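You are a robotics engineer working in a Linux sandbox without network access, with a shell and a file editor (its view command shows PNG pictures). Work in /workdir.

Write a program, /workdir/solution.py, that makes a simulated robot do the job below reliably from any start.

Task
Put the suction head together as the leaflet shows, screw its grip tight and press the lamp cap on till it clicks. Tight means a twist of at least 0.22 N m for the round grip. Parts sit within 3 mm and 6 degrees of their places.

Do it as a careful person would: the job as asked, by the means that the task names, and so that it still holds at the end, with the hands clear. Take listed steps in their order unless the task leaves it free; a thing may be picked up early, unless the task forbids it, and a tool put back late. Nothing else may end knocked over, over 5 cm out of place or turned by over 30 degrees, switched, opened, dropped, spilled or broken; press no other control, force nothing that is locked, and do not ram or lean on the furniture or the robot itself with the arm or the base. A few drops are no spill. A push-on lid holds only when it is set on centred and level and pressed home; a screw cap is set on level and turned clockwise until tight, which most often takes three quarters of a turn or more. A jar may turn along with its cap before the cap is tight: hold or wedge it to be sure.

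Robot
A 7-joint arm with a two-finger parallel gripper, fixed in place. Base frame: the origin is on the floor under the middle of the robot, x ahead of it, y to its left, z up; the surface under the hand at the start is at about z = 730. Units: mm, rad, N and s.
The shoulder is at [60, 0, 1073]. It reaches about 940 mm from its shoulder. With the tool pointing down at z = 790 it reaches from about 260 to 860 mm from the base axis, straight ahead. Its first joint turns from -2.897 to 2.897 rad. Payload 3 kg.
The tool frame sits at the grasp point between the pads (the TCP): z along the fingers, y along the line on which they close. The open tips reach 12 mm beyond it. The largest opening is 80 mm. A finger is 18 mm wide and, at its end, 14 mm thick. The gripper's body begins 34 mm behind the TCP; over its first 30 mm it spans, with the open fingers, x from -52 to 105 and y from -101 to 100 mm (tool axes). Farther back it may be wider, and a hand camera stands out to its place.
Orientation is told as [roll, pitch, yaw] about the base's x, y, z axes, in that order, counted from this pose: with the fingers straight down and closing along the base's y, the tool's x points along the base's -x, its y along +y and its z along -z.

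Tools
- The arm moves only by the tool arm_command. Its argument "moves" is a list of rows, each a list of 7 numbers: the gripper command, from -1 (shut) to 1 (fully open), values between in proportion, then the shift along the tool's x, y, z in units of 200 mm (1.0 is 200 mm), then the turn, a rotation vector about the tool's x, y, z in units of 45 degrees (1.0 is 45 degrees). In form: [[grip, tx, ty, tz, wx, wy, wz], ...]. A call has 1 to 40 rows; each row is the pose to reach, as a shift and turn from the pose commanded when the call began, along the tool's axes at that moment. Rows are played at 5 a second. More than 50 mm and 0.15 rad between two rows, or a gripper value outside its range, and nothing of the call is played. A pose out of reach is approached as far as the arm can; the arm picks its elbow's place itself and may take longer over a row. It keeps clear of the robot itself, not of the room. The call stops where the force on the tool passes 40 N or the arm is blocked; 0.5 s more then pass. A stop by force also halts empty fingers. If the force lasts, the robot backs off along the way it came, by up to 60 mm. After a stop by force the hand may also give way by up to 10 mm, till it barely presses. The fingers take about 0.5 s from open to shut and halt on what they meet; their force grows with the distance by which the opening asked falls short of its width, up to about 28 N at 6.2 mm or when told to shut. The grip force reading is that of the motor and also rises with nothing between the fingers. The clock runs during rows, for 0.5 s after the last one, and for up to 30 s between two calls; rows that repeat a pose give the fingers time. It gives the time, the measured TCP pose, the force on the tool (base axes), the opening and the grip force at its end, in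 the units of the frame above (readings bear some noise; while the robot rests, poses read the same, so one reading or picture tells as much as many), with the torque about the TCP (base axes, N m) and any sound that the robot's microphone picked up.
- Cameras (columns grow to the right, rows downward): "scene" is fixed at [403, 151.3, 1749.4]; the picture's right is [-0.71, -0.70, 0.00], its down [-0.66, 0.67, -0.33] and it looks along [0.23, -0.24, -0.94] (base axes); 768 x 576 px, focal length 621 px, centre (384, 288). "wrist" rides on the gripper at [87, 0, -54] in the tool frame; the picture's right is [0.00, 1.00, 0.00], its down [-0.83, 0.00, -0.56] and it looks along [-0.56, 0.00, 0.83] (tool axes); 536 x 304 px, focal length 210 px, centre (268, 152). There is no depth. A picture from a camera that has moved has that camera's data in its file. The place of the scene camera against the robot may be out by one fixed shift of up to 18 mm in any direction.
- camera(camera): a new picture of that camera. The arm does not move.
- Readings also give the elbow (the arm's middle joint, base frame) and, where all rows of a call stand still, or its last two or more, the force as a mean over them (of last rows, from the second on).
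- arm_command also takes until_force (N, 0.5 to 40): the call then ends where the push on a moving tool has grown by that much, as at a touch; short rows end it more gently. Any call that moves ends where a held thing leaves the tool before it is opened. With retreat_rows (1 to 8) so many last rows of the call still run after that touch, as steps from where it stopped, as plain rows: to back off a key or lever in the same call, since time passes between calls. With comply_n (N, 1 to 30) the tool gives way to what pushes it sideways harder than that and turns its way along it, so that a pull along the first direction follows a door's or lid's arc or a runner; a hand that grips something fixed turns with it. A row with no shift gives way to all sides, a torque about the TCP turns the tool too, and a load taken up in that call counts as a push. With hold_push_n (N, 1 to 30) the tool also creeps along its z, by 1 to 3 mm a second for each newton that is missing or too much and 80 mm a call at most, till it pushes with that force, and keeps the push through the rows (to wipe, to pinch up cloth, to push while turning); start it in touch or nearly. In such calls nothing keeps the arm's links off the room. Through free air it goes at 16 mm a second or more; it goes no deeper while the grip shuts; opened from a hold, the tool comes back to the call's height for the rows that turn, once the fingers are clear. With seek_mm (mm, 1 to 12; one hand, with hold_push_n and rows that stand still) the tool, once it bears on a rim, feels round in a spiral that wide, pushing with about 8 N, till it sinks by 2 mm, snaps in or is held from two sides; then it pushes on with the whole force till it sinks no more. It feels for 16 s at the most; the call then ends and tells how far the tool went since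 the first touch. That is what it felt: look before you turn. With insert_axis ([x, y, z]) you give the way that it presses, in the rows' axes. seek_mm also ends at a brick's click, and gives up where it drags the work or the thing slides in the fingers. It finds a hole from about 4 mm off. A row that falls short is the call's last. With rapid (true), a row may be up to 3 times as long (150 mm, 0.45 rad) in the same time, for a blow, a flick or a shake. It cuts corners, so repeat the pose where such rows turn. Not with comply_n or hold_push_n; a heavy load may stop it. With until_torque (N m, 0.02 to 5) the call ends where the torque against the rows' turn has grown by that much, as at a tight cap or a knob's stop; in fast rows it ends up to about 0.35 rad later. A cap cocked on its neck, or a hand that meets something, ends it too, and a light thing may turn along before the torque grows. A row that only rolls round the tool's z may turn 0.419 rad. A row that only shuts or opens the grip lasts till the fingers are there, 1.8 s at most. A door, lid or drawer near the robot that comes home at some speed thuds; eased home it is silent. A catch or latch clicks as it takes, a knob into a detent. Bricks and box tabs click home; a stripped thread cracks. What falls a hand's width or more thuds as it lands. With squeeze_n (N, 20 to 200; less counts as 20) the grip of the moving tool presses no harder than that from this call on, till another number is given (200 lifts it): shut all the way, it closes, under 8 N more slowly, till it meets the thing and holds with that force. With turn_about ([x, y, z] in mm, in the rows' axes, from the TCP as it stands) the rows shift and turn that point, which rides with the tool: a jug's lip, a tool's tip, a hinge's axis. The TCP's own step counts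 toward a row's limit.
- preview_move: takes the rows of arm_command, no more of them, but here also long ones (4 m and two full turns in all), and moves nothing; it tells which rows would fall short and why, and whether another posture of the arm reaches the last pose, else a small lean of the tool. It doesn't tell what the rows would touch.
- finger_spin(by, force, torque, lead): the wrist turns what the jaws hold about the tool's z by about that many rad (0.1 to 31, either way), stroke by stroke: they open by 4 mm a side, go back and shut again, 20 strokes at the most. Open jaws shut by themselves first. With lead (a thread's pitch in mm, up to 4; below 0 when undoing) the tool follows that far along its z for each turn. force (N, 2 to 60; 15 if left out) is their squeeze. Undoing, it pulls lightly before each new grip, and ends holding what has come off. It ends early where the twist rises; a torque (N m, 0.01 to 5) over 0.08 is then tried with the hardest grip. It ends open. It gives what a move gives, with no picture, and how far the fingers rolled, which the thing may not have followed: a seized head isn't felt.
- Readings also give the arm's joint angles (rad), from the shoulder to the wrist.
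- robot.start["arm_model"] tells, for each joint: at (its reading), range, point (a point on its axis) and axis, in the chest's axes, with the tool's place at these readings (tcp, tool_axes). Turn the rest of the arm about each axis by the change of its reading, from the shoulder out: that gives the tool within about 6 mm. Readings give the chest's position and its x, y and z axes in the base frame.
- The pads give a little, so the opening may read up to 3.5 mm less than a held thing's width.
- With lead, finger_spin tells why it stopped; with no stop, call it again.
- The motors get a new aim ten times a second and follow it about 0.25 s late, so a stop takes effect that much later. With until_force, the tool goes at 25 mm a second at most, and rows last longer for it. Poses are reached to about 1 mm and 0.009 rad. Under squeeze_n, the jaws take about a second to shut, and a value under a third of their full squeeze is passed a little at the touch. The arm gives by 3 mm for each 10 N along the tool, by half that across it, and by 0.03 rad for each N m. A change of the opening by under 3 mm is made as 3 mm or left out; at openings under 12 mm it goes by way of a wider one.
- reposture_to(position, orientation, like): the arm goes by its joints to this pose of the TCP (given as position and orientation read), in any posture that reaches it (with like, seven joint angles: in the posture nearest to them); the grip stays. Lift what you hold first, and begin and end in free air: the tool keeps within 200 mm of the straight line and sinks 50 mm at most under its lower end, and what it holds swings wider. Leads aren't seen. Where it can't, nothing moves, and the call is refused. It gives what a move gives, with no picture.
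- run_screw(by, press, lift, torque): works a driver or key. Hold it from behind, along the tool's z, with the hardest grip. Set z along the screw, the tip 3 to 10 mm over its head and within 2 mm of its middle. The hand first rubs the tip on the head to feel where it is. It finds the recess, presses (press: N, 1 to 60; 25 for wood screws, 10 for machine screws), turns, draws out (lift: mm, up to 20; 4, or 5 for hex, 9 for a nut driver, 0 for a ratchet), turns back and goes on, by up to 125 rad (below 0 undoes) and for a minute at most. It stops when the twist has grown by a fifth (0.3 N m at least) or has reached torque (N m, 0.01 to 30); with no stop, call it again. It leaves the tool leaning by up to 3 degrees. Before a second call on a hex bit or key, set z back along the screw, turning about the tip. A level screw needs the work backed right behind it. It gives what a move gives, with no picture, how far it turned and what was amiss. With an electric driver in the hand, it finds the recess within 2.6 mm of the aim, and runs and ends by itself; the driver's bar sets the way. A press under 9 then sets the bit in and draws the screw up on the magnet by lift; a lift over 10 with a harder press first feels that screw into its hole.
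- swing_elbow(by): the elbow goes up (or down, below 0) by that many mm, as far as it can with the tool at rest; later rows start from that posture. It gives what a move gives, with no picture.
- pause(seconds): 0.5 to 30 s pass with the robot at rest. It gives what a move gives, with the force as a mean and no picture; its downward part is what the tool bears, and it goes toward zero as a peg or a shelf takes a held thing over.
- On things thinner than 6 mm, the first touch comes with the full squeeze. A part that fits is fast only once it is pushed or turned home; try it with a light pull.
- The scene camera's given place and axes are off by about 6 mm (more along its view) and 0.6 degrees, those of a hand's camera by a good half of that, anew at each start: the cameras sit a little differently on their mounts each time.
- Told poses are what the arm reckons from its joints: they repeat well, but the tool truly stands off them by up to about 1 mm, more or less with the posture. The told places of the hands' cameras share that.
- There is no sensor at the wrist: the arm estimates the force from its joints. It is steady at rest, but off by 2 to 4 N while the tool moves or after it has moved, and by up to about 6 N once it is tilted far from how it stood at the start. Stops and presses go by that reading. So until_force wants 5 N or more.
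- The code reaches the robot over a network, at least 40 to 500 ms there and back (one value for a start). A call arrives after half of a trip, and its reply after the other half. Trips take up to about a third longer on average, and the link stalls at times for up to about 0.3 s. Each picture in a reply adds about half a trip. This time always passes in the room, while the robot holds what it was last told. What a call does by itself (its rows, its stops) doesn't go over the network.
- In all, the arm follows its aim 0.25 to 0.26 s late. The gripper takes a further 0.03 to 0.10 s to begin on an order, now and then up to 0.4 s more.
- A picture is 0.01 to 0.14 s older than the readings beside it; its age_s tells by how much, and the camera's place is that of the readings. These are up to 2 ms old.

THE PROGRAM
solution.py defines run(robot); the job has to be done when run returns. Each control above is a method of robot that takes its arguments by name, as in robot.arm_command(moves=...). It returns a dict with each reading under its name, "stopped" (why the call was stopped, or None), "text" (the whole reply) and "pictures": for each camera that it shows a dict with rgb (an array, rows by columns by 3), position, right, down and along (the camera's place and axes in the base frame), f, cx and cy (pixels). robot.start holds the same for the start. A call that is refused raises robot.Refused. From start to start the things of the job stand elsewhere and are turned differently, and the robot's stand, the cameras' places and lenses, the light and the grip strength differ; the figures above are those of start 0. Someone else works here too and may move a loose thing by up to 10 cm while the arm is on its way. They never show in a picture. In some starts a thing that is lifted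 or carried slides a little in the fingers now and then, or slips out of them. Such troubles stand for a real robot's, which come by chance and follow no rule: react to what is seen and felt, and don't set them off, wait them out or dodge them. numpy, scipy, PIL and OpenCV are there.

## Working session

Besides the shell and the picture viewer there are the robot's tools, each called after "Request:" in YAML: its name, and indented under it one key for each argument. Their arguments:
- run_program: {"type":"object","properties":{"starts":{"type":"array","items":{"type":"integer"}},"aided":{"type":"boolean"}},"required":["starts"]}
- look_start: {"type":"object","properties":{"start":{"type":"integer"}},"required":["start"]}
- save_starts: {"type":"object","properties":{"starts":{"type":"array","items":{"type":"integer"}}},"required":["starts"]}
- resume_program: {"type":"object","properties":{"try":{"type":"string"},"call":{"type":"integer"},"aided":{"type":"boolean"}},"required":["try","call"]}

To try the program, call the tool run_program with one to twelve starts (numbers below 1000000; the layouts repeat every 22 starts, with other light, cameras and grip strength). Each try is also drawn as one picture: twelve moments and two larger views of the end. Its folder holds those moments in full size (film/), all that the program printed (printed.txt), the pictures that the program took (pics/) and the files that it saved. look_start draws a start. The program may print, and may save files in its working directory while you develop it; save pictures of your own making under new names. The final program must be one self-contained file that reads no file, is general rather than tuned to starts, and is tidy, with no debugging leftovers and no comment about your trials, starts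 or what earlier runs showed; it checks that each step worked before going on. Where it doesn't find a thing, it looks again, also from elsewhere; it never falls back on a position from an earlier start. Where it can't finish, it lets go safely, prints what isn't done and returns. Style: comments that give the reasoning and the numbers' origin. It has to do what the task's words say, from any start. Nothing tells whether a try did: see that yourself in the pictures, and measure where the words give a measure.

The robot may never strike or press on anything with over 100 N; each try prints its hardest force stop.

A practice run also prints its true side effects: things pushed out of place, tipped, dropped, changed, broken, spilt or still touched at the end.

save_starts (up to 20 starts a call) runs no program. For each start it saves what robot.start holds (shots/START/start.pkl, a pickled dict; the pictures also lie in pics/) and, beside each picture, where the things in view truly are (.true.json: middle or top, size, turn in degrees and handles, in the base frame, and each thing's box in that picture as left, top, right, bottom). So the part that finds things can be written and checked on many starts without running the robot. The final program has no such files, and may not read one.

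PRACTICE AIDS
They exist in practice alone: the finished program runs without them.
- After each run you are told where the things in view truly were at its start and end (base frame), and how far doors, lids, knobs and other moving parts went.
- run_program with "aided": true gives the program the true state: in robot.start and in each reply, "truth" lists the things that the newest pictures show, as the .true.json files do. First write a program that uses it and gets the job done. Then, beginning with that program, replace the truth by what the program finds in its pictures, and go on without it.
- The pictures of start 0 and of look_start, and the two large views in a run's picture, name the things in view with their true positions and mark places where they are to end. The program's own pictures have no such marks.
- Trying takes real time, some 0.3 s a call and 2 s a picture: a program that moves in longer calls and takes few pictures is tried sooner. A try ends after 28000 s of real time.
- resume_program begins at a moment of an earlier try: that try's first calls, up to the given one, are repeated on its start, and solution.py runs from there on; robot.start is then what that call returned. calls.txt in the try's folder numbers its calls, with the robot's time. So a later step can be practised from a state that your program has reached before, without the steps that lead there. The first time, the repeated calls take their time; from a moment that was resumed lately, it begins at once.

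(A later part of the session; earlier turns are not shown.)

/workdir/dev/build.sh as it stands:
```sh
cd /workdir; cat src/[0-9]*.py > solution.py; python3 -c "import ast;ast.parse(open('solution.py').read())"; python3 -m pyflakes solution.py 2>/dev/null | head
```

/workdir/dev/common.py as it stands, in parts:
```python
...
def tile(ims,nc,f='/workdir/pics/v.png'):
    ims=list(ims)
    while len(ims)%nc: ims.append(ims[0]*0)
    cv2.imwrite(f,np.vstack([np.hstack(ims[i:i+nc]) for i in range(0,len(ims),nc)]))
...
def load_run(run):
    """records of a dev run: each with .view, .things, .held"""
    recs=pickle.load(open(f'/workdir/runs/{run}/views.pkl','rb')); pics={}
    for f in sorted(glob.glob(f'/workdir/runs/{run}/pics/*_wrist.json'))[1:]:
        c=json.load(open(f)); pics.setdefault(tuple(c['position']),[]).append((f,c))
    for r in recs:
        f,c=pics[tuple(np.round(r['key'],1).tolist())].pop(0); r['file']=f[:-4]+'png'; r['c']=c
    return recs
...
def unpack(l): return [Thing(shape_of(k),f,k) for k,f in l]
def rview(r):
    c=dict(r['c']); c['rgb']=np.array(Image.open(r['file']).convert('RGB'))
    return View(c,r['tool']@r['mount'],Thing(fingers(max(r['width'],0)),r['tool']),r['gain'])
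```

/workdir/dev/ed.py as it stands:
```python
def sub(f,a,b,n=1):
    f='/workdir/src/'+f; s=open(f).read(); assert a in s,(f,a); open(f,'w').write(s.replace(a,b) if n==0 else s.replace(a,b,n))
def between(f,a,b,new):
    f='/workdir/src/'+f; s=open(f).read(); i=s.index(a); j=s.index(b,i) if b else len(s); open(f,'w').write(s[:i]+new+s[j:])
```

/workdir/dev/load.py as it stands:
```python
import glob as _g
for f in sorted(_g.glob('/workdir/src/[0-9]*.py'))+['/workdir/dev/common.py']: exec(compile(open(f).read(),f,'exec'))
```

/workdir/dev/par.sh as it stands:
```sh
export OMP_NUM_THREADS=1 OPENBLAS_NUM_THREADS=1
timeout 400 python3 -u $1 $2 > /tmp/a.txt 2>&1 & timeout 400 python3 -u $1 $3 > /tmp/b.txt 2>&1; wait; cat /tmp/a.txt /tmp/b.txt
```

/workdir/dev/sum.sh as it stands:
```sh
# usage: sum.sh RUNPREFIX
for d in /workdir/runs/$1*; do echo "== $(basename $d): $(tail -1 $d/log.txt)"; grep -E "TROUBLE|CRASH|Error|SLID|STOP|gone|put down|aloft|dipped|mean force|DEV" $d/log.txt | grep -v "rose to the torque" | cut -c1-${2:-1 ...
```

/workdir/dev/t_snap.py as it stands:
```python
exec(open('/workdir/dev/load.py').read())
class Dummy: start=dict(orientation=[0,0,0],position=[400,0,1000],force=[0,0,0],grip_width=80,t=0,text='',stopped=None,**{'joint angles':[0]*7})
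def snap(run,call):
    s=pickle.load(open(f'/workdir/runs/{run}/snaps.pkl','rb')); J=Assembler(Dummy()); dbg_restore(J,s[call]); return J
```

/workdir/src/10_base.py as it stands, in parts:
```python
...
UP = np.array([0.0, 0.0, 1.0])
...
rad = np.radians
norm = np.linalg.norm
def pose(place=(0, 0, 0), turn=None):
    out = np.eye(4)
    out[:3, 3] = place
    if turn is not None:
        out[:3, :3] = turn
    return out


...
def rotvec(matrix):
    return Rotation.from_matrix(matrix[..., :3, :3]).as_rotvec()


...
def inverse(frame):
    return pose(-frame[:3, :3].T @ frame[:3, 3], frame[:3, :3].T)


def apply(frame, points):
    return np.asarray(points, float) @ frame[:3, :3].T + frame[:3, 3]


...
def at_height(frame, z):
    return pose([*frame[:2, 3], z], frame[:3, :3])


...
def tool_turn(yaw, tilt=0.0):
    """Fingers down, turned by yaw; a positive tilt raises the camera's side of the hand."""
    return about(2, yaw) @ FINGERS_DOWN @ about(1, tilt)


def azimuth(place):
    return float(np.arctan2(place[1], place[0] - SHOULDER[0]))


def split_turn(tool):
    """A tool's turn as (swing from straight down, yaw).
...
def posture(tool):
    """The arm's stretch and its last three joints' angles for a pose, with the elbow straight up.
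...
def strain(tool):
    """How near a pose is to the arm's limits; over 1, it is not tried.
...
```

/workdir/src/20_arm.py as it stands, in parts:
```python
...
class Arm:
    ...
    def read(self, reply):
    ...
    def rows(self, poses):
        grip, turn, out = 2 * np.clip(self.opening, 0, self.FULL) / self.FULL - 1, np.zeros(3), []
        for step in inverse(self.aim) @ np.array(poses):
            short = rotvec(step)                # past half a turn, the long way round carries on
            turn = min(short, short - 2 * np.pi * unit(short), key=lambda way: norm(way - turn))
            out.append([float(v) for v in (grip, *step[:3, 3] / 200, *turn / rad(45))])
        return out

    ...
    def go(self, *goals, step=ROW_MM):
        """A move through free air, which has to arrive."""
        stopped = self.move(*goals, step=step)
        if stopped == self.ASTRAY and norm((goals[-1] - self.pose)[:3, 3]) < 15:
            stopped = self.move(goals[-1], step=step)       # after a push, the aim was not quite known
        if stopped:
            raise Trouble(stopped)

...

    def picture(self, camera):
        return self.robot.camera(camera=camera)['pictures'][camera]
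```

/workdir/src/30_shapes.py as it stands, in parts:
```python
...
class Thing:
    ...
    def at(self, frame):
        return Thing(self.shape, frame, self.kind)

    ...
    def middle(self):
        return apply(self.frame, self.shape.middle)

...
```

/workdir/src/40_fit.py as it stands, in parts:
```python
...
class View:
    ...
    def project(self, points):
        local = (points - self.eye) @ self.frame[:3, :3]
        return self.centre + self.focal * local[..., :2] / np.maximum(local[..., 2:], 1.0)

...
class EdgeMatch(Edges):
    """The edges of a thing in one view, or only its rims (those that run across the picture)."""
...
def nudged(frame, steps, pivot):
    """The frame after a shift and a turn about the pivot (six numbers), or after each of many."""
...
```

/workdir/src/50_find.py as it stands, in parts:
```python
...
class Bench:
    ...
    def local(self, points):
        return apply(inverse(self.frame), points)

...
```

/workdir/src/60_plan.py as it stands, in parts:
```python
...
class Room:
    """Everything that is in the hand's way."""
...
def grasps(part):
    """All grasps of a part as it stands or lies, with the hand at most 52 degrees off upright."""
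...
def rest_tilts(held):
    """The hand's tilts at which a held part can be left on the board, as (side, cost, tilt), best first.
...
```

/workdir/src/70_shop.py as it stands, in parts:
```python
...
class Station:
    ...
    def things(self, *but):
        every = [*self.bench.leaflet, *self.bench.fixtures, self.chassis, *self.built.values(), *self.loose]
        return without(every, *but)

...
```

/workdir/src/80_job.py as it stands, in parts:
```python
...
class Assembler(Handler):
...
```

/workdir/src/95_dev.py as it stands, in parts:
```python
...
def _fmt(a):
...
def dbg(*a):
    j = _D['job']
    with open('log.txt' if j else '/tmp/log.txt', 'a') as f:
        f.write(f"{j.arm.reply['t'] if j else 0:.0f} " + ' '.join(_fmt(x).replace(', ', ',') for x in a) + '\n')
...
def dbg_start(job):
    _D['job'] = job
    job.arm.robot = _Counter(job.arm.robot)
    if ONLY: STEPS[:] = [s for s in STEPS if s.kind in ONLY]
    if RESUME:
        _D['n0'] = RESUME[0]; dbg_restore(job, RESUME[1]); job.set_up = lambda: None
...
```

Request:
run_program:
  starts: [1,11,12,20]

```text
start 1: the program ran to its end; ended at 1007 s after 718 calls; force stops 0; side effects: none; picture: runs/015_start1/film.png
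truly, at the start (base frame, mm): dust cup middle [512.0, 264.0, 759.0], turned -64.0 degrees; filter cartridge middle [670.0, 331.0, 765.0], turned -10.0 degrees; motor mount middle [519.0, 127.0, 752.0], turned -29.0 degrees; fan motor middle [861.0, 249.0, 745.0], turned 89.0 degrees; impeller middle [597.0, 201.0, 744.0], turned -59.0 degrees; battery cell middle [414.0, -317.0, 763.0], turned -71.0 degrees; battery cell middle [548.0, -337.0, 770.0], turned -95.0 degrees; battery cell middle [527.0, -26.0, 770.0], turned 164.0 degrees; battery cell middle [625.0, -336.0, 770.0], turned 162.0 degrees; battery cell middle [526.0, -466.0, 763.0], turned 98.0 degrees; contact bar middle [531.0, -238.0, 744.0], turned -164.0 degrees; end panel middle [752.0, 270.0, 780.0], turned -90.0 degrees; end panel middle [752.0, 210.0, 780.0], turned -90.0 degrees; head cover middle [765.0, -20.0, 775.0], turned -90.0 degrees; round grip middle [759.0, -179.0, 764.0], turned 18.0 degrees; lamp cap middle [582.0, -320.0, 744.0], turned 140.0 degrees
truly, at the end (base frame, mm): end panel middle [640.0, -118.0, 790.0], turned -90.0 degrees; end panel middle [640.0, 118.0, 790.0], turned 90.0 degrees; head cover middle [641.0, 1.0, 799.0], turned -90.0 degrees; round grip middle [640.0, 13.0, 856.0], turned 15.0 degrees; lamp cap middle [641.0, -74.0, 837.0], turned 172.0 degrees; suction head chassis middle [640.0, 0.0, 793.0], turned -90.0 degrees; suction head kit board middle [660.0, 0.0, 742.0], turned -90.0 degrees; suction head leaflet middle [947.0, -9.0, 863.0], turned -91.0 degrees

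start 11: the program ran to its end; ended at 1292 s after 677 calls; force stops 0; side effects: none; picture: runs/015_start11/film.png
truly, at the start (base frame, mm): dust cup middle [537.0, 238.0, 759.0], turned 133.0 degrees; filter cartridge middle [769.0, 397.0, 765.0], turned -133.0 degrees; motor mount middle [513.0, 359.0, 752.0], turned -127.0 degrees; fan motor middle [870.0, 330.0, 745.0], turned 96.0 degrees; impeller middle [590.0, 356.0, 744.0], turned 32.0 degrees; battery cell middle [600.0, -211.0, 770.0], turned 160.0 degrees; battery cell middle [531.0, -15.0, 770.0], turned -85.0 degrees; battery cell middle [569.0, -246.0, 770.0], turned -73.0 degrees; battery cell middle [501.0, -252.0, 770.0], turned -163.0 degrees; battery cell middle [669.0, -433.0, 763.0], turned -117.0 degrees; contact bar middle [543.0, -151.0, 744.0], turned -156.0 degrees; end panel middle [752.0, 320.0, 780.0], turned -90.0 degrees; end panel middle [752.0, 260.0, 780.0], turned -90.0 degrees; head cover middle [765.0, 30.0, 775.0], turned -90.0 degrees; round grip middle [710.0, -141.0, 764.0], turned -152.0 degrees; lamp cap middle [618.0, -247.0, 744.0], turned -68.0 degrees
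truly, at the end (base frame, mm): end panel middle [639.0, -68.0, 790.0], turned -90.0 degrees; end panel middle [640.0, 167.0, 790.0], turned 90.0 degrees; head cover middle [640.0, 50.0, 799.0], turned -90.0 degrees; round grip middle [640.0, 63.0, 856.0], turned -137.0 degrees; lamp cap middle [640.0, -25.0, 837.0], turned -42.0 degrees; suction head chassis middle [640.0, 50.0, 793.0], turned -90.0 degrees; suction head kit board middle [660.0, 50.0, 742.0], turned -90.0 degrees; suction head leaflet middle [937.0, -35.0, 863.0], turned -90.0 degrees

start 12: the program ran to its end; ended at 1207 s after 639 calls; force stops 0; side effects: none; picture: runs/015_start12/film.png
truly, at the start (base frame, mm): dust cup middle [539.0, 302.0, 759.0], turned -28.0 degrees; filter cartridge middle [684.0, 343.0, 765.0], turned -54.0 degrees; motor mount middle [584.0, 388.0, 752.0], turned 42.0 degrees; fan motor middle [873.0, 212.0, 745.0], turned 90.0 degrees; impeller middle [521.0, 394.0, 744.0], turned 4.0 degrees; battery cell middle [558.0, -84.0, 770.0], turned -167.0 degrees; battery cell middle [617.0, -197.0, 770.0], turned -2.0 degrees; battery cell middle [514.0, -77.0, 770.0], turned -69.0 degrees; battery cell middle [562.0, -332.0, 770.0], turned 21.0 degrees; battery cell middle [660.0, -382.0, 770.0], turned -90.0 degrees; contact bar middle [529.0, -208.0, 744.0], turned 149.0 degrees; end panel middle [752.0, 270.0, 780.0], turned -90.0 degrees; end panel middle [752.0, 210.0, 780.0], turned -90.0 degrees; head cover middle [765.0, -20.0, 775.0], turned -90.0 degrees; round grip middle [801.0, -174.0, 764.0], turned -171.0 degrees; lamp cap middle [582.0, -283.0, 744.0], turned 68.0 degrees
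truly, at the end (base frame, mm): end panel middle [640.0, -118.0, 790.0], turned -90.0 degrees; end panel middle [639.0, 119.0, 790.0], turned -90.0 degrees; head cover middle [639.0, 2.0, 799.0], turned -90.0 degrees; round grip middle [639.0, 14.0, 856.0], turned 148.0 degrees; lamp cap middle [639.0, -73.0, 837.0], turned 98.0 degrees; suction head chassis middle [639.0, 1.0, 793.0], turned -90.0 degrees; suction head kit board middle [660.0, 0.0, 742.0], turned -90.0 degrees; suction head leaflet middle [941.0, -110.0, 863.0], turned -91.0 degrees

start 20: the program ran to its end; ended at 260 s after 189 calls; force stops 0; side effects: none; picture: runs/015_start20/film.png
truly, at the start (base frame, mm): dust cup middle [596.0, 236.0, 759.0], turned 112.0 degrees; filter cartridge middle [737.0, 366.0, 765.0], turned 144.0 degrees; motor mount middle [567.0, 383.0, 752.0], turned 153.0 degrees; fan motor middle [865.0, 372.0, 745.0], turned -93.0 degrees; impeller middle [494.0, 184.0, 743.0], turned -126.0 degrees; battery cell middle [503.0, -144.0, 770.0], turned 166.0 degrees; battery cell middle [542.0, -101.0, 770.0], turned 25.0 degrees; battery cell middle [535.0, -243.0, 770.0], turned -125.0 degrees; battery cell middle [536.0, -19.0, 770.0], turned -110.0 degrees; battery cell middle [626.0, -351.0, 770.0], turned 136.0 degrees; contact bar middle [594.0, -237.0, 744.0], turned -89.0 degrees; end panel middle [752.0, 320.0, 780.0], turned -90.0 degrees; end panel middle [752.0, 260.0, 780.0], turned -90.0 degrees; head cover middle [765.0, 30.0, 775.0], turned -90.0 degrees; round grip middle [696.0, -195.0, 764.0], turned -120.0 degrees; lamp cap middle [524.0, 15.0, 744.0], turned 11.0 degrees
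truly, at the end (base frame, mm): filter cartridge middle [737.0, 366.0, 765.0], turned 144.0 degrees; motor mount middle [640.0, 91.0, 766.0], turned 173.0 degrees; fan motor middle [865.0, 372.0, 745.0], turned -93.0 degrees; battery cell middle [503.0, -144.0, 770.0], turned 166.0 degrees; battery cell middle [542.0, -101.0, 770.0], turned 25.0 degrees; battery cell middle [535.0, -243.0, 770.0], turned -125.0 degrees; battery cell middle [536.0, -19.0, 770.0], turned -110.0 degrees; battery cell middle [626.0, -351.0, 770.0], turned 136.0 degrees; contact bar middle [594.0, -237.0, 744.0], turned -89.0 degrees; end panel middle [752.0, 320.0, 780.0], turned -90.0 degrees; end panel middle [752.0, 260.0, 780.0], turned -90.0 degrees; head cover middle [765.0, 30.0, 775.0], turned -90.0 degrees; round grip middle [696.0, -195.0, 764.0], turned -120.0 degrees; lamp cap middle [524.0, 15.0, 744.0], turned 11.0 degrees; suction head kit board middle [660.0, 50.0, 742.0], turned -90.0 degrees; suction head chassis middle [640.0, 50.0, 793.0], turned -90.0 degrees
Stopped: the motor cannot be reached. Not done: motor, filter, impeller, cell, cell, cell, cell, cell, bar, panel, panel, cover, grip, cap
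```

```bash
cd /workdir; sh dev/sum.sh 015; grep -h -E "twist|preview" runs/015_start1/log.txt | cut -c1-150 | tail -12; grep -c unwind runs/015*/log.txt; grep -h inspect runs/015*/log.txt | awk '{printf "%s %s %s; ", $3,$4,$5}'
```

```text
== 015_start1: 1007 END real 1593.25 todo 0
146   find aloft motor@[859.4,248.5,744.8]/89 1929.44 0.51
159  put down motor@[539.5,319.8,753.0]/90 yaw 60.00 tilt 15.00
184   find aloft motor@[539.9,319.9,753.1]/91 2554.20 0.55
207  put down motor@[539.5,319.8,768.0]/10 yaw 90.00 tilt 50.00
211    STOP heard: thud | stopped in row 12: the held thing left the tool; the commanded pose is now the measured one [521.2,176.3,953.9] [1.1,-1.0,1.3]
211 TROUBLE stopped in row 12: the held thing left the tool; the commanded pose is now the measured one | heard: thud | stopped in row 12: the held thing left the tool; t
255   find aloft motor@[546.5,131.0,765.5]/0 1737.78 0.50
432   find aloft cell@[548.2,-337.1,770.9]/1 1819.90 0.60
509   find aloft cell@[526.4,-466.0,762.9]/1 1518.46 0.59
521    STOP stopped in row 5: the held thing left the tool; the commanded pose is now the measured one [526.5,-465.3,893.1] [-0.3,-0.6,-0.1]
521 TROUBLE stopped in row 5: the held thing left the tool; the commanded pose is now the measured one | stopped in row 5: the held thing left the tool; the commanded pos
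564   find aloft cell@[527.8,-464.2,763.2]/1 1590.36 0.54
646    STOP stopped in row 5: the held thing left the tool; the commanded pose is now the measured one [752.4,210.6,898.2] [-1.6,-2.0,-0.2]
646 TROUBLE stopped in row 5: the held thing left the tool; the commanded pose is now the measured one | stopped in row 5: the held thing left the tool; the commanded pos
723    STOP mean force: [-1.91,0.47,6.43] | the tool went since the first touch: [-0.6,1.4,-13.9] | stopped in row 3: it sank and bears again,or is held from two sides; t
723   lowered left 0.04 off [-1.08,-0.5] [-0.5,0.0,0.6] mean force: [-1.91,0.47,6.43] | the tool went since the first touch: [-0.6,1.4,-13.9] | stopped in row 3: it sank 
786   dipped 60.47 -0.02
900   spin mean force: [-0.46,-0.68,-0.53] | fingers rolled: 18.85 | strokes: 7 [0.27,-0.09,-0.01] sunk 3.69
991    heard mean force: [-3.19,-0.06,9.58] | the tool went since the first touch: [-0.5,0.1,-1.0] | heard: snap | stopped in row 3: it sank and bears again,o
991    STOP mean force: [-3.19,-0.06,9.58] | the tool went since the first touch: [-0.5,0.1,-1.0] | heard: snap | stopped in row 3: it sank and bears again,or is held fro
991   lowered left -0.36 off [-0.23,0.13] [-0.2,0.2,0.9] mean force: [-3.19,-0.06,9.58] | the tool went since the first touch: [-0.5,0.1,-1.0] | heard: snap | stopped in 
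== 015_start11: 1292 END real 1935.33 todo 0
211  put down motor@[540.9,270.4,752.0]/90 yaw 60.00 tilt 30.00
249   find aloft motor@[537.3,274.0,752.1]/90 2045.08 0.56
268   held [-0.34,0.01,-0.02]r[0.0,0.0,0.0] 0.43 slid [-2.73,0.0,4.46]r[0.0,3.7,0.0] 0.84 -0.03 SLID
279  put down motor@[540.9,270.4,766.2]/7 yaw 60.00 tilt 50.00
598   gone cell@[668.7,-440.2,760.1]/9 0.32
814    STOP stopped in row 5: the held thing left the tool; the commanded pose is now the measured one [751.1,260.3,932.4] [1.7,0.4,-0.4]
814 TROUBLE stopped in row 5: the held thing left the tool; the commanded pose is now the measured one | stopped in row 5: the held thing left the tool; the commanded pos
922    STOP mean force: [-0.04,0.19,5.09] | the tool went since the first touch: [0.5,0.8,-13.9] | stopped in row 3: it sank and bears again,or is held from two sides; th
922   lowered left -0.94 off [-1.49,0.5] [-0.1,0.4,0.4] mean force: [-0.04,0.19,5.09] | the tool went since the first touch: [0.5,0.8,-13.9] | stopped in row 3: it sank a
1017   dipped 60.99 -0.07
1154   spin mean force: [1.18,-0.92,-0.81] | fingers rolled: 18.85 | strokes: 7 [0.07,0.12,0.04] sunk 4.75
1240   held [-0.52,0.0,-0.03]r[-0.0,-0.0,-0.0] 0.26 slid [0.7,0.0,-1.64]r[-0.0,-0.8,0.0] 0.79 0.26 SLID
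1269    heard mean force: [-0.92,0.24,6.92] | the tool went since the first touch: [-2.1,-2.5,-6.4] | heard: snap | stopped in row 3: it sank and bears again,o
1269    STOP mean force: [-0.92,0.24,6.92] | the tool went since the first touch: [-2.1,-2.5,-6.4] | heard: snap | stopped in row 3: it sank and bears again,or is held fr
1269   lowered left 0.90 off [2.69,-1.96] [0.5,-0.3,0.0] mean force: [-0.92,0.24,6.92] | the tool went since the first touch: [-2.1,-2.5,-6.4] | heard: snap | stopped in 
== 015_start12: 1207 END real 1836.10 todo 0
223  put down motor@[541.1,260.8,753.0]/90 yaw 60.00 tilt 15.00
289  put down motor@[541.1,260.8,768.0]/10 yaw 60.00 tilt 50.00
317   find aloft motor@[542.4,265.3,764.4]/1 1048.82 0.59
909   dipped 59.95 0.05
1075   spin mean force: [-1.14,-0.35,3.17] | fingers rolled: 18.85 | strokes: 7 [-0.16,-0.15,-0.08] sunk 3.12
1184    heard mean force: [-2.8,-0.42,9.71] | the tool went since the first touch: [-0.3,-0.1,-1.0] | heard: snap | stopped in row 3: it sank and bears again,o
1184    STOP mean force: [-2.8,-0.42,9.71] | the tool went since the first touch: [-0.3,-0.1,-1.0] | heard: snap | stopped in row 3: it sank and bears again,or is held fr
1184   lowered left -1.18 off [0.59,0.22] [0.1,0.5,1.4] mean force: [-2.8,-0.42,9.71] | the tool went since the first touch: [-0.3,-0.1,-1.0] | heard: snap | stopped in r
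== 015_start20: 260 END real 317.44 todo 14
144 TROUBLE the motor cannot be reached | 
165 TROUBLE the motor cannot be reached | 
187 TROUBLE the motor cannot be reached | 
209 TROUBLE the motor cannot be reached | 
231   find aloft motor@[862.7,372.1,745.8]/88 1210.36 0.64
231 TROUBLE the motor cannot be reached | 
253   find aloft motor@[863.0,372.2,745.2]/88 1131.39 0.60
253 TROUBLE the motor cannot be reached | 
947    STOP mean force: [-0.8,-0.92,0.45] | fingers rolled: 6.72 | strokes: 5 | stopped: the twist at the wrist rose to the torque asked for [640.2,12
947   spin mean force: [-0.8,-0.92,0.45] | fingers rolled: 6.72 | strokes: 5 | stopped: the twist at the wrist rose to the torque asked for [0.19,-0.0
951    twist 0.05
952    twist 0.21
953    twist 0.64
runs/015_start1/log.txt:1
runs/015_start11/log.txt:1
runs/015_start12/log.txt:3
runs/015_start20/log.txt:0
mount 129 0.87; cup 177 0.80; mount 40 0.49; cup 115 0.63; motor 44 0.72; filter 112 0.67; impeller 228 0.67; cell 168 0.79; cell 158 0.78; cell 157 0.85; cell 155 0.78; mount 41 0.43; cup 115 0.59; motor 44 0.72; filter 111 0.67; impeller 228 0.70; cell 16 0.48; cell 5 0.20; cell 5 0.62; cell 7 0.22; cell 10 0.60; bar 467 0.80; mount 0 0.00; cup 0 0.00; motor 0 0.00; filter 0 0.00; impeller 0 0.00; cell 0 0.00; cell 0 0.00; cell 0 0.00; cell 0 0.00; cell 0 0.00; bar 0 0.00; panel 138 0.58; panel 139 0.65; cover 824 0.81; grip 440 0.65; cap 77 0.79; mount 40 0.55; cup 118 0.71; motor 44 0.54; filter 112 0.76; impeller 234 0.86; cell 18 0.56; cell 11 0.43; cell 7 0.33; cell 9 0.57; cell 12 0.55; bar 471 0.86; mount 0 0.00; cup 0 0.00; motor 0 0.00; filter 0 0.00; impeller 0 0.00; cell 0 0.00; cell 0 0.00; cell 0 0.00; cell 0 0.00; cell 0 0.00; bar 0 0.00; panel 145 0.79; panel 150 0.86; cover 837 0.89; grip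 440 0.75; cap 79 0.91; mount 0 0.00; cup 0 0.00; motor 0 0.00; filter 0 0.00; impeller 0 0.00; cell 0 0.00; cell 0 0.00; cell 0 0.00; cell 0 0.00; cell 0 0.00; bar 0 0.00; panel 141 0.87; panel 147 0.79; cover 833 0.85; grip 442 0.72; cap 79 0.90; mount 130 0.88; cup 177 0.83; mount 130 0.84; cup 177 0.81; mount 130 0.88; cup 177 0.80; mount 130 0.90; cup 177 0.80; mount 130 0.89; cup 177 0.82; 
```

```bash
cd /workdir; awk '$1>=630 && $1<=730' runs/015_start1/log.txt | grep -v -E "inspect|call|marks" | cut -c1-150; echo; awk '$1>=1200' runs/015_start11/log.txt | grep -v -E "inspect|call" | cut -c1-150
```

```text
633   find  panel@[752.0,210.1,781.0]/0 4301.00 0.68
633  grasp panel@[752.0,210.1,781.0]/0 pitch 0.00 at [0.0,0.0,74.5] opening 76 yaw 90.10 tilt 0.00 gap 15
637   before grip [0.15,0.3,-0.35] 0.74
644   width 57.20 58 44.00 [0.6,-0.1,1.3]
644   held [-0.41,-0.06,-0.04]r[0.0,0.0,0.0] 0.64 slid [1.02,0.0,0.32]r[0.0,1.8,0.0] 0.75 0.02 
646    STOP stopped in row 5: the held thing left the tool; the commanded pose is now the measured one [752.4,210.6,898.2] [-1.6,-2.0,-0.2]
646 TROUBLE stopped in row 5: the held thing left the tool; the commanded pose is now the measured one | stopped in row 5: the held thing left the too
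646 STEP panel -118.00 shaken
659   chassis [0.32,-0.06,0.16]r[0.0,-0.0,0.0] 0.75
659   chassis [-0.31,0.15,0.19]r[-0.0,0.0,-0.1] 0.75
659 STEP panel -118.00 
681   find  panel@[756.9,209.9,786.6]/16 3038.45 0.79
690   find  panel@[757.4,209.2,787.4]/16 4345.36 0.76
690  grasp panel@[757.4,209.2,787.4]/16 pitch 0.00 at [0.0,0.0,74.5] opening 76 yaw -89.10 tilt 15.57 gap 15
699   before grip [-0.65,-0.18,-0.3] 0.77
704   width 57.20 58 44.00 [0.2,0.2,-0.4]
704   held [-0.01,-0.09,-0.02]r[0.0,0.1,0.0] 0.58 slid [0.49,0.0,0.63]r[0.0,1.5,0.0] 0.61 -0.01 
706  seating yaw 90.03 short 0 gap 8.24
714   held [0.1,-0.08,0.01]r[0.0,0.1,0.0] 0.56 slid [-0.08,0.0,1.03]r[0.0,1.3,-0.0] 0.63 -0.00 
714   chassis [0.21,0.51,0.22]r[-0.0,0.0,-0.0] 0.77
715   chassis [0.0,0.48,0.34]r[0.0,-0.0,0.0] 0.78
718   lowered left 14.14 off [0.47,0.17] [-1.1,0.9,2.2] 
723    STOP mean force: [-1.91,0.47,6.43] | the tool went since the first touch: [-0.6,1.4,-13.9] | stopped in row 3: it sank and bears again,or is he
723   lowered left 0.04 off [-1.08,-0.5] [-0.5,0.0,0.6] mean force: [-1.91,0.47,6.43] | the tool went since the first touch: [-0.6,1.4,-13.9] | stoppe
726   chassis [0.19,0.21,0.48]r[-0.0,0.0,-0.0] 0.78
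726   seated [0.23,1.62,-1.41] 0.37 0.79
726 STEP panel 118.00 

1201    STOP mean force: [-0.3,-0.2,-1.65] | fingers rolled: 6.353 | strokes: 5 | stopped: the twist at the wrist rose to the torque asked for [640.4,
1201   spin mean force: [-0.3,-0.2,-1.65] | fingers rolled: 6.353 | strokes: 5 | stopped: the twist at the wrist rose to the torque asked for [0.07,-0
1206    twist 0.44
1209   chassis [0.1,-0.11,0.24]r[-0.0,0.0,0.0] 0.81
1209   seated [-0.18,-0.01,-1.09] 0.03 0.78
1209 STEP cap 75.00 
1223   find  cap@[618.0,-247.0,743.4]/0 963.52 0.83
1223  grasp cap@[618.0,-247.0,743.4]/0 pitch 0.00 at [0.0,0.0,15.5] opening 34 yaw 3.33 tilt 0.00 gap 13.84
1230   before grip [-1.68,-0.47,-0.03] 0.84
1240   width 14.30 16 42.90 [0.6,0.4,-0.2]
1240   held [-0.52,0.0,-0.03]r[-0.0,-0.0,-0.0] 0.26 slid [0.7,0.0,-1.64]r[-0.0,-0.8,0.0] 0.79 0.26 SLID
1243    marks 0.79 [0.93,0.72,0.93,0.72] 39
1243  seating yaw 29.40 short 0 gap 2.93
1248    marks 0.97 [1.0,0.94,1.0,0.94] 30
1248   chassis [-0.18,0.34,0.51]r[0.0,-0.0,-0.0] 0.72
1254    marks 0.87 [0.93,0.84,0.93,0.84] 39
1254   chassis [0.03,0.03,0.46]r[-0.0,0.0,0.0] 0.67
1264   lowered left 7.61 off [0.22,-0.57] [-0.1,-0.2,0.0] 
1269    heard mean force: [-0.92,0.24,6.92] | the tool went since the first touch: [-2.1,-2.5,-6.4] | heard: snap | stopped in row 3: it sank and bear
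1269    STOP mean force: [-0.92,0.24,6.92] | the tool went since the first touch: [-2.1,-2.5,-6.4] | heard: snap | stopped in row 3: it sank and bears
1269   lowered left 0.90 off [2.69,-1.96] [0.5,-0.3,0.0] mean force: [-0.92,0.24,6.92] | the tool went since the first touch: [-2.1,-2.5,-6.4] | heard
1272   chassis [0.03,0.1,0.47]r[0.0,-0.0,-0.0] 0.69
1272   seated [0.44,-1.05,-1.27] 0.43 0.88
1285   chassis [0.15,-0.41,0.36]r[0.0,-0.0,-0.0] 0.77
1285   chassis [0.3,-0.46,0.31]r[-0.0,0.0,0.0] 0.76
1292 END real 1935.33 todo 0
```

```bash
cd /workdir; cat > /tmp/v.py <<'E'
exec(open('/workdir/dev/load.py').read())
ims=[]
for run,t0 in (('015_start11',1209),('015_start1',955)):
    recs=[r for r in load_run(run) if r['t']>t0+2][:4]
    for r in recs:
        v=rview(r); cap=([t for t in unpack(recs[2]['things']) if t.kind=='cap'])[0]
        u=v.project(cap.middle); im=np.clip(v.image*1.4,0,255).astype(np.uint8)[...,::-1]; k=norm(v.eye-cap.middle)/20
        im=cv2.warpAffine(im,np.array([[k,0,150-k*u[0]],[0,k,150-k*u[1]]]),(300,300),flags=cv2.INTER_CUBIC)
        m=EdgeMatch(v,cap,[],1.5)
        for p in v.project(m.points): cv2.circle(im,tuple(int(x) for x in (p-u)*k+150),1,(0,0,255),-1)
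        ims.append(np.ascontiguousarray(im[::-1,::-1]))
tile(ims,4)
E
python3 /tmp/v.py; grep -h "before grip" runs/015_start1[12]/log.txt | awk '{printf "%s ", $4}'
```

```text
[-0.45,0.17,-0.37] [0.06,0.15,-0.21] [1.65,0.36,-0.16] [0.53,0.98,-0.37] [0.37,-0.04,-0.16] [0.07,-0.16,0.02] [-1.58,0.8,0.07] [-0.14,-0.45,0.13] [0.08,0.15,-0.3] [-0.12,-0.24,-0.04] [0.02,-0.21,-0.11] [-0.08,-0.34,0.03] [-0.13,0.01,-0.16] [0.21,-0.15,-0.1] [-0.13,0.28,-0.44] [-0.49,-1.06,-0.07] [0.13,0.28,-0.16] [-0.17,-0.27,-0.2] [-0.13,0.07,-0.24] [-1.68,-0.47,-0.03] [-0.57,-0.85,0.43] [-0.25,-0.06,-0.38] [-0.53,-0.02,-0.03] [0.18,0.06,-0.19] [-0.02,-0.17,-0.13] [-0.42,0.0,0.21] [-0.04,-0.61,0.29] [-0.79,-0.02,-0.09] [-0.13,-0.5,0.07] [-0.4,0.19,-0.05] [-0.1,0.04,0.05] [-0.34,0.13,0.08] [-0.02,0.02,-0.1] [-0.25,-0.38,-0.39] [-0.16,-0.34,-0.38] [0.27,-0.63,0.25] [-2.42,-1.68,-0.22] [0.03,-0.06,0.35] [-0.46,-0.51,0.08] 
```

View /workdir/pics/v.png

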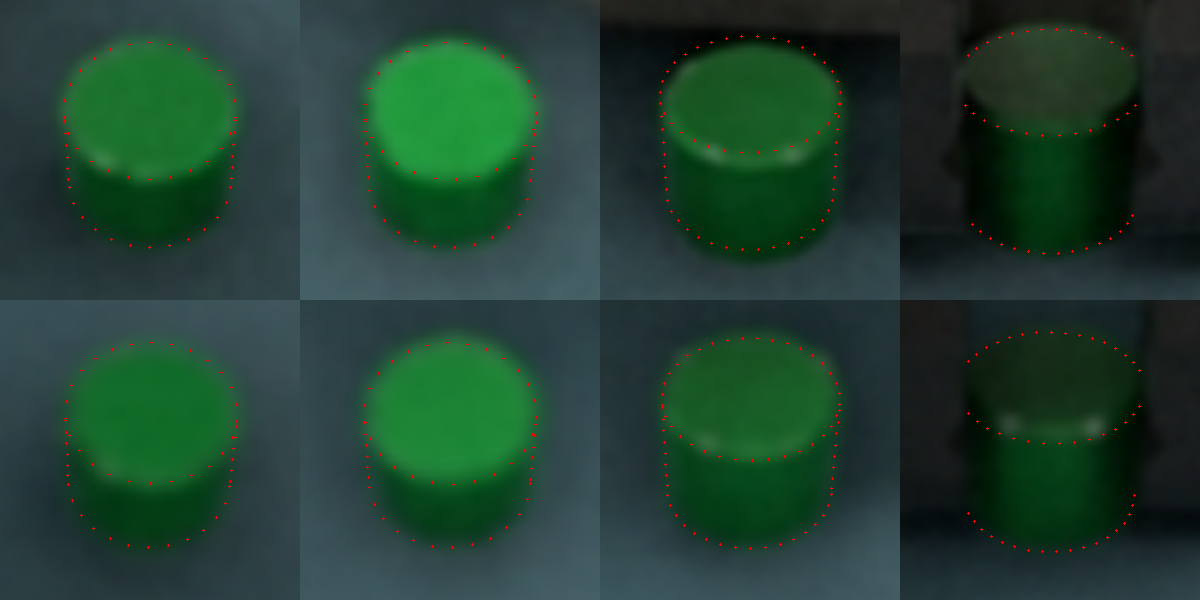

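```bash
cd /workdir; cat runs/015_start11/pics/050_wrist.json; echo; cat > /tmp/v.py <<'E'
exec(open('/workdir/dev/load.py').read())
for run in ('015_start11','015_start12','015_start1'):
    recs=load_run(run)
    P=np.array([apply(inverse(r['tool']),r['c']['position']) for r in recs]); P-=np.median(P,0)
    A=np.array([r['tool'][:3,:3].T@r['c']['along'] for r in recs]); A-=np.median(A,0)
    print(run,len(P),np.percentile(norm(P,axis=1),[50,75,90,97,100]).round(2),np.percentile(norm(A,axis=1)*1000,[50,75,90,97,100]).round(1))
    print([(int(r['t']),p.round(1).tolist(),(a*1000).round().tolist(),r['c'].get('age_s')) for r,p,a in zip(recs,P,A) if norm(p)>.6][:6])
    if run=='015_start11': print([(int(r['t']),p.round(1).tolist(),r['c'].get('age_s')) for r,p in zip(recs,P) if 1210<r['t']<1245])
E
python3 /tmp/v.py; grep -A8 -E "^[0-9]+ 122[3-9]" runs/015_start11/calls.txt | head -12
```

```text
{"position": [500.1, 258.9, 904.1], "right": [-0.9935, 0.114, -0.0018], "down": [0.0933, 0.8222, 0.5616], "along": [0.0655, 0.5577, -0.8274], "f": 210.2, "cx": 268.0, "cy": 152.0, "age_s": 0.022}
015_start11 169 [1.23 1.74 2.74 3.11 3.74] [0.9 1.1 1.5 1.7 2.4]
[(5, [1.8, -0.0, 0.5], [-0.0, 0.0, -0.0], 0.051), (9, [2.1, -0.1, 0.6], [1.0, -1.0, 1.0], 0.047), (15, [1.8, -2.2, -0.2], [1.0, -0.0, 1.0], 0.042), (22, [-0.9, 0.4, -0.2], [-0.0, -0.0, 0.0], 0.036), (29, [1.8, 0.0, 0.4], [-1.0, -0.0, -0.0], 0.053), (34, [2.5, -1.6, 0.7], [-0.0, 0.0, -0.0], 0.039)]
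[(1217, [2.2, -2.0, 0.1], 0.053), (1223, [0.9, 0.6, 0.0], 0.054), (1229, [0.9, 0.5, -0.4], 0.029), (1239, [1.6, -0.1, 0.1], 0.037), (1243, [1.7, -0.2, 0.1], 0.054)]
015_start12 158 [1.1  1.76 2.86 3.38 3.81] [1.  1.3 1.6 1.8 4.5]
[(4, [-1.3, -0.1, -0.6], [-1.0, -1.0, -1.0], 0.09), (8, [-0.7, -0.1, -0.5], [-0.0, -1.0, -0.0], 0.091), (13, [-2.4, 2.0, -0.2], [1.0, 1.0, 0.0], 0.092), (21, [0.9, 0.0, 0.1], [0.0, 0.0, 0.0], 0.095), (28, [-1.6, -0.1, 0.0], [0.0, -0.0, 0.0], 0.11), (33, [-1.5, 0.1, -0.4], [0.0, -0.0, -0.0], 0.096)]
015_start1 184 [1.38 1.66 2.3  2.99 3.6 ] [1.4 1.9 2.3 2.9 3.6]
[(3, [0.3, 1.2, -0.6], [-0.0, -1.0, -0.0], 0.04), (6, [0.7, 1.2, -0.5], [-1.0, -2.0, -1.0], 0.037), (10, [1.9, 1.9, -0.1], [-2.0, -2.0, -1.0], 0.026), (15, [-0.3, -1.1, -0.2], [1.0, 1.0, 1.0], 0.033), (21, [0.0, 1.2, -0.7], [0.0, -2.0, 0.0], 0.026), (24, [-0.0, 1.3, -0.1], [-1.0, -1.0, -0.0], 0.028)]
635 1223.0 s arm_command
636 1223.6 s camera
637 1226.1 s preview_move
638 1229.5 s arm_command
639 1230.0 s camera
640 1231.7 s arm_command
641 1233.1 s arm_command
642 1234.5 s arm_command
643 1236.0 s arm_command
644 1238.0 s arm_command
645 1239.6 s arm_command
646 1240.1 s camera
```

```bash
cd /workdir; cat > solution.py <<'E'
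E
cat src/[0-9]*.py > solution.py; cat >> solution.py <<'E'

def run(robot):
    job = Assembler(robot); dbg_start(job); arm = job.arm
    r = robot.camera(camera='wrist'); dbg(list(r.keys()), r['text'][:300])
    rng = np.random.default_rng(0)
    for k in range(14):
        p = np.array([rng.uniform(450, 700), rng.uniform(-250, 250), 890 + 10 * (k % 2)])
        goal = pose(p, tool_turn(azimuth(p) + rng.uniform(-1, 1.5)))
        arm.go(at_height(goal, 1000), goal) if k % 3 else arm.go(goal)
        a = arm.pose.copy(); out = []
        for _ in range(2):
            arm.read(robot.pause(seconds=0.5)); m = inverse(a) @ arm.pose
            out += [m[:3, 3], rotvec(m) * 1000]
        m = inverse(goal) @ a
        dbg('miss', m[:3, 3], rotvec(m) * 1000, 'drift', *out)
E
```

```text
(no output)
```

Request:
run_program:
  starts: [11]

```text
start 11: the program ran to its end; ended at 99 s after 43 calls; force stops 0; side effects: none; picture: runs/016_start11/film.png
truly, at the start (base frame, mm): dust cup middle [537.0, 238.0, 759.0], turned 133.0 degrees; filter cartridge middle [769.0, 397.0, 765.0], turned -133.0 degrees; motor mount middle [513.0, 359.0, 752.0], turned -127.0 degrees; fan motor middle [870.0, 330.0, 745.0], turned 96.0 degrees; impeller middle [590.0, 356.0, 744.0], turned 32.0 degrees; battery cell middle [600.0, -211.0, 770.0], turned 160.0 degrees; battery cell middle [531.0, -15.0, 770.0], turned -85.0 degrees; battery cell middle [569.0, -246.0, 770.0], turned -73.0 degrees; battery cell middle [501.0, -252.0, 770.0], turned -163.0 degrees; battery cell middle [669.0, -433.0, 763.0], turned -117.0 degrees; contact bar middle [543.0, -151.0, 744.0], turned -156.0 degrees; end panel middle [752.0, 320.0, 780.0], turned -90.0 degrees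; end panel middle [752.0, 260.0, 780.0], turned -90.0 degrees; head cover middle [765.0, 30.0, 775.0], turned -90.0 degrees; round grip middle [710.0, -141.0, 764.0], turned -152.0 degrees; lamp cap middle [618.0, -247.0, 744.0], turned -68.0 degrees
truly, at the end (base frame, mm): dust cup middle [537.0, 238.0, 759.0], turned 133.0 degrees; filter cartridge middle [769.0, 397.0, 765.0], turned -133.0 degrees; fan motor middle [870.0, 330.0, 745.0], turned 96.0 degrees; impeller middle [590.0, 356.0, 744.0], turned 32.0 degrees; battery cell middle [600.0, -211.0, 770.0], turned 160.0 degrees; battery cell middle [531.0, -15.0, 770.0], turned -85.0 degrees; battery cell middle [569.0, -246.0, 770.0], turned -73.0 degrees; battery cell middle [501.0, -252.0, 770.0], turned -163.0 degrees; battery cell middle [669.0, -433.0, 763.0], turned -117.0 degrees; contact bar middle [543.0, -151.0, 744.0], turned -156.0 degrees; end panel middle [752.0, 320.0, 780.0], turned -90.0 degrees; end panel middle [752.0, 260.0, 780.0], turned -90.0 degrees; head cover middle [765.0, 30.0, 775.0], turned -90.0 degrees; round grip middle [710.0, -141.0, 764.0], turned -152.0 degrees; lamp cap middle [618.0, -247.0, 744.0], turned -68.0 degrees; suction head chassis middle [640.0, 50.0, 793.0], turned -90.0 degrees
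```

```bash
cd /workdir; cut -c1-260 runs/016_start11/log.txt; sh dev/build.sh
```

```text
0 ['stopped','text','taken','pictures'] taken
7 miss [0.03,-0.7,-0.1] [0.0,2.0,-3.15] drift [0.13,0.85,0.2] [0.0,-0.0,-1.0] [0.22,0.9,0.2] [0.0,-0.0,-1.0]
16 miss [0.1,0.44,0.0] [-4.0,-2.0,0.16] drift [-0.0,0.0,-0.1] [1.0,0.01,-2.0] [-0.0,0.0,-0.1] [1.0,0.01,-2.0]
23 miss [-0.0,0.3,0.1] [-0.0,2.0,2.82] drift [0.0,0.0,-0.1] [0.0,0.0,0.0] [0.0,0.0,-0.1] [0.0,0.0,0.0]
29 miss [0.11,-0.13,0.3] [-0.0,2.0,1.82] drift [0.0,0.0,0.0] [0.0,0.0,0.0] [-0.0,0.0,0.1] [0.0,0.0,0.0]
36 miss [0.35,-0.38,0.2] [0.0,0.0,-1.14] drift [-0.13,0.49,-0.2] [0.0,0.0,0.0] [-0.13,0.49,-0.2] [0.0,0.0,0.0]
44 miss [0.3,0.43,0.0] [2.0,-2.0,-2.0] drift [-0.15,-0.14,-0.2] [0.0,0.0,0.0] [-0.14,0.0,-0.1] [0.0,0.0,0.0]
51 miss [-0.28,-0.21,-0.6] [0.0,-2.0,3.85] drift [0.2,0.24,0.3] [-0.01,-2.0,-2.0] [0.2,0.24,0.3] [-0.01,-2.0,-2.0]
59 miss [-0.14,-0.46,0.3] [-0.0,2.0,0.88] drift [-0.14,-0.0,-0.1] [0.0,-2.0,-0.0] [-0.14,-0.0,-0.1] [0.0,-2.0,-0.0]
65 miss [0.26,0.1,0.4] [0.0,0.0,4.49] drift [0.02,0.1,-0.2] [0.0,0.0,0.0] [0.02,0.1,-0.2] [0.0,0.0,0.0]
70 miss [0.13,0.31,0.0] [2.0,-2.0,3.17] drift [0.0,0.14,-0.4] [-0.0,1.0,-2.0] [0.0,0.14,-0.4] [-0.0,1.0,-2.0]
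78 miss [-0.16,-0.62,0.6] [0.0,-2.0,0.26] drift [0.07,0.07,-0.1] [0.0,0.0,0.0] [0.07,0.07,-0.1] [0.0,0.0,0.0]
84 miss [-0.22,-0.44,0.7] [-2.0,-0.0,3.83] drift [0.0,0.0,-0.1] [0.0,0.0,0.0] [0.0,0.0,-0.1] [0.0,0.0,0.0]
91 miss [-0.04,-0.15,-0.3] [-2.0,-2.0,-1.08] drift [-0.0,0.0,-0.1] [2.0,-0.0,2.0] [-0.0,0.0,-0.1] [2.0,-0.0,2.0]
99 miss [0.41,-0.32,0.3] [3.0,-0.0,-0.87] drift [-0.09,0.11,-0.1] [0.0,-2.0,0.01] [-0.09,0.11,-0.1] [0.0,-2.0,0.01]
```

```bash
cd /workdir; cat > /tmp/e.py <<'E'
exec(open('/workdir/dev/ed.py').read())
sub('20_arm.py',"""    def picture(self, camera):
""","""    def picture(self, camera):
        self.read(self.robot.pause(seconds=0.5))        # after a move the tool creeps on by up to 1 mm
""")
E
python3 /tmp/e.py; grep -E "call|find|preview" runs/015_start20/log.txt | sed -n '19,32p' | cut -c1-200; cat > /tmp/t.py <<'E'
exec(open('/workdir/dev/t_snap.py').read())
s=pickle.load(open('/workdir/runs/015_start20/snaps.pkl','rb')); J=snap('015_start20',max(s))
part=[p for p in J.loose if p.kind=='motor'][0]; print(_fmt(part),part.frame[:3,2], J.bench.local(part.middle))
room=J.room(part); own=Room(J.bench,[part]); rows=[]
for g in grasps(part):
    tool=part.frame@g.in_part
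    if posture(tool)[0]<730:
        gap=min(room.gap(tool,39),3*own.gap(tool,39))
        if gap>0: rows.append((round(strain(tool),2),round(gap,1),np.degrees(g.pitch).round(),g.in_part[:3,3].round(1).tolist(),np.degrees(split_turn(tool)[1]).round(),np.degrees(np.arcsin(tool[2,:2])).round().tolist(),np.round(posture(tool),2).tolist(),len(rest_tilts(part.at(inverse(g.in_part))))))
rows.sort(); print(len(rows))
for r in rows[:14]: print(*r)
E
python3 /tmp/t.py
```

```text
103   call 64
113   find  cup@[595.9,236.7,759.1]/0 6098.00 0.76
136   call 93
144   find  motor@[863.1,372.3,745.2]/90 1193.97 0.61
144   call 100
158   call 110
165   find  motor@[862.6,372.2,745.4]/90 1197.25 0.61
165   call 117
180   call 127
187   find  motor@[863.4,372.5,745.0]/90 1216.65 0.61
187   call 134
201   call 144
209   find  motor@[862.8,372.3,745.5]/90 1258.08 0.62
209   call 151
motor@[862.7, 372.3, 745.6]/90 [ 0.99806683 -0.06214983  0.        ] [-321.58900213  222.65074768    7.4886518 ]
2
1.13 0.7 120.0 [-8.8, -2.4, 35.2] 172.0 [29.0, -15.0] [729.87, -0.08, 0.52, -1.74] 11
1.13 0.9 120.0 [-10.9, -2.9, 36.0] 172.0 [29.0, -15.0] [729.7, -0.08, 0.52, -1.74] 11
```

```bash
cd /workdir; cat > /tmp/t.py <<'E'
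exec(open('/workdir/dev/t_snap.py').read())
s=pickle.load(open('/workdir/runs/015_start20/snaps.pkl','rb')); J=snap('015_start20',max(s))
part=[p for p in J.loose if p.kind=='motor'][0]
room=J.room(part); own=Room(J.bench,[part]); rows=[]
for t in J.things(part):
    if norm((t.middle-part.middle)[:2])<220: print(_fmt(t))
turn=part.frame[:3,:3]; first=np.degrees(np.arctan2(turn[2,1],turn[2,0]))
for skew in (0,-12,12,-24,24):
  F=nudged(part.frame,np.r_[0,0,0,0,0,rad(skew)],part.middle); best=[]
  for spin in first+np.arange(0,360,7.5):
    for pitch in rad(np.arange(-180,180,7.5)):
        a=tool_turn(rad(spin),pitch); R=F[:3,:3]@a
        if R[2,2]>-np.cos(rad(65)) or abs(R[2,1])>np.sin(rad(35)) or R[0,2]<0: continue
        for h in (2,6,10,14,19):
          for depth in (4,7,10.5):
            tool=F@pose(h*UP-depth*a[:,2],a); p=posture(tool)
            if p[0]<716 and abs(p[3])<rad(158):
                gap=room.gap(tool,39+abs(skew)/3)
                if gap>1: best.append((round(p[0]),round(gap,1),np.degrees(pitch).round(),h,depth,np.degrees(np.arcsin(tool[2,:2])).round().tolist(),np.round(p[1:],2).tolist(),round(own.gap(tool,39+abs(skew)/3),1)))
  best.sort(key=lambda r:r[0]-3*min(r[1],6)); print('skew',skew,len(best))
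  for r in best[:4]: print('  ',*r)
E
python3 /tmp/t.py
```

```text
stand@[752.6, 290.7, 745.1]/0
panel@[752.1, 260.6, 780.6]/0
panel@[751.8, 320.5, 780.7]/0
filter@[737.1, 366.3, 765.6]/0
skew 0 0
skew -12 0
skew 12 0
skew -24 0
skew 24 1
   715 1.0 120.0 14 7 [30.0, 7.0] [-0.33, 0.51, -2.05] -0.6
```

```bash
cd /workdir; cat > /tmp/t.py <<'E'
exec(open('/workdir/dev/t_snap.py').read())
import sys
s=pickle.load(open('/workdir/runs/015_start20/snaps.pkl','rb')); J=snap('015_start20',max(s))
part=[p for p in J.loose if p.kind=='motor'][0]
fil=[p for p in J.loose if p.kind=='filter']; pan=sorted([p for p in J.loose if p.kind=='panel'],key=lambda p:-p.middle[1])
own=Room(J.bench,[part])
turn=part.frame[:3,:3]; first=np.degrees(np.arctan2(turn[2,1],turn[2,0]))
for name,rem in [dict(f=('filter',fil),p=('panel',pan[:1]),b=('both',fil+pan[:1]),a=('all',fil+pan))[k] for k in sys.argv[1:]]:
 room=J.room(part,*rem)
 for skew in (0,20):
  F=nudged(part.frame,np.r_[0,0,0,0,0,rad(skew)],part.middle); best=[]
  for spin in first+np.arange(0,360,7.5):
    for pitch in rad(np.arange(-180,180,7.5)):
        a=tool_turn(rad(spin),pitch); R=F[:3,:3]@a
        if R[2,2]>-np.cos(rad(65)) or abs(R[2,1])>np.sin(rad(35)) or R[0,2]<0: continue
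        for h in (2,6,10,14,19):
          for depth in (4,7,10.5):
            tool=F@pose(h*UP-depth*a[:,2],a); p=posture(tool)
            if p[0]<716 and abs(p[3])<rad(158):
                gap=min(room.gap(tool,39+abs(skew)/2),3*own.gap(tool,39+abs(skew)/2))
                if gap>1: best.append((round(p[0]),round(gap,1),np.degrees(pitch).round(),h,depth,np.degrees(np.arcsin(tool[2,:2])).round().tolist(),np.round(p[1:],2).tolist()))
  best.sort(key=lambda r:r[0]-3*min(r[1],6)); print(name,'skew',skew,len(best))
  for r in best[:3]: print('  ',*r)
E
sh dev/par.sh /tmp/t.py "f p" "b a"
```

```text
filter skew 0 0
filter skew 20 1
   714 1.7 112.0 2 10.5 [23.0, 0.0] [-0.1, 0.63, -2.13]
panel skew 0 0
panel skew 20 26
   706 4.8 120.0 10 10.5 [30.0, -7.0] [0.1, 0.38, -2.25]
   708 5.0 120.0 10 7 [30.0, -7.0] [0.1, 0.39, -2.25]
   712 6.0 112.0 2 10.5 [22.0, -7.0] [0.12, 0.59, -2.27]
both skew 0 32
   709 10.3 128.0 6 10.5 [38.0, 0.0] [-0.73, 0.47, -1.25]
   709 8.7 135.0 2 7 [45.0, 0.0] [-1.01, 0.42, -1.01]
   709 10.3 135.0 6 10.5 [45.0, 0.0] [-1.0, 0.42, -1.02]
both skew 20 29
   704 4.9 120.0 6 10.5 [30.0, 0.0] [-0.2, 0.4, -2.04]
   706 4.8 120.0 10 10.5 [30.0, -7.0] [0.1, 0.38, -2.25]
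   700 2.6 120.0 2 10.5 [30.0, 0.0] [-0.21, 0.38, -2.03]
all skew 0 52
   706 8.2 128.0 10 10.5 [37.0, -7.0] [-0.64, 0.34, -1.28]
   704 5.1 128.0 6 10.5 [37.0, -7.0] [-0.66, 0.33, -1.25]
   708 11.3 120.0 6 10.5 [30.0, -7.0] [-0.35, 0.44, -1.53]
all skew 20 40
   689 3.2 128.0 2 10.5 [37.0, -7.0] [0.05, 0.12, -2.2]
   698 6.0 120.0 2 10.5 [30.0, -7.0] [0.11, 0.33, -2.26]
   694 4.1 128.0 2 10.5 [38.0, 0.0] [-0.39, 0.19, -1.88]
```

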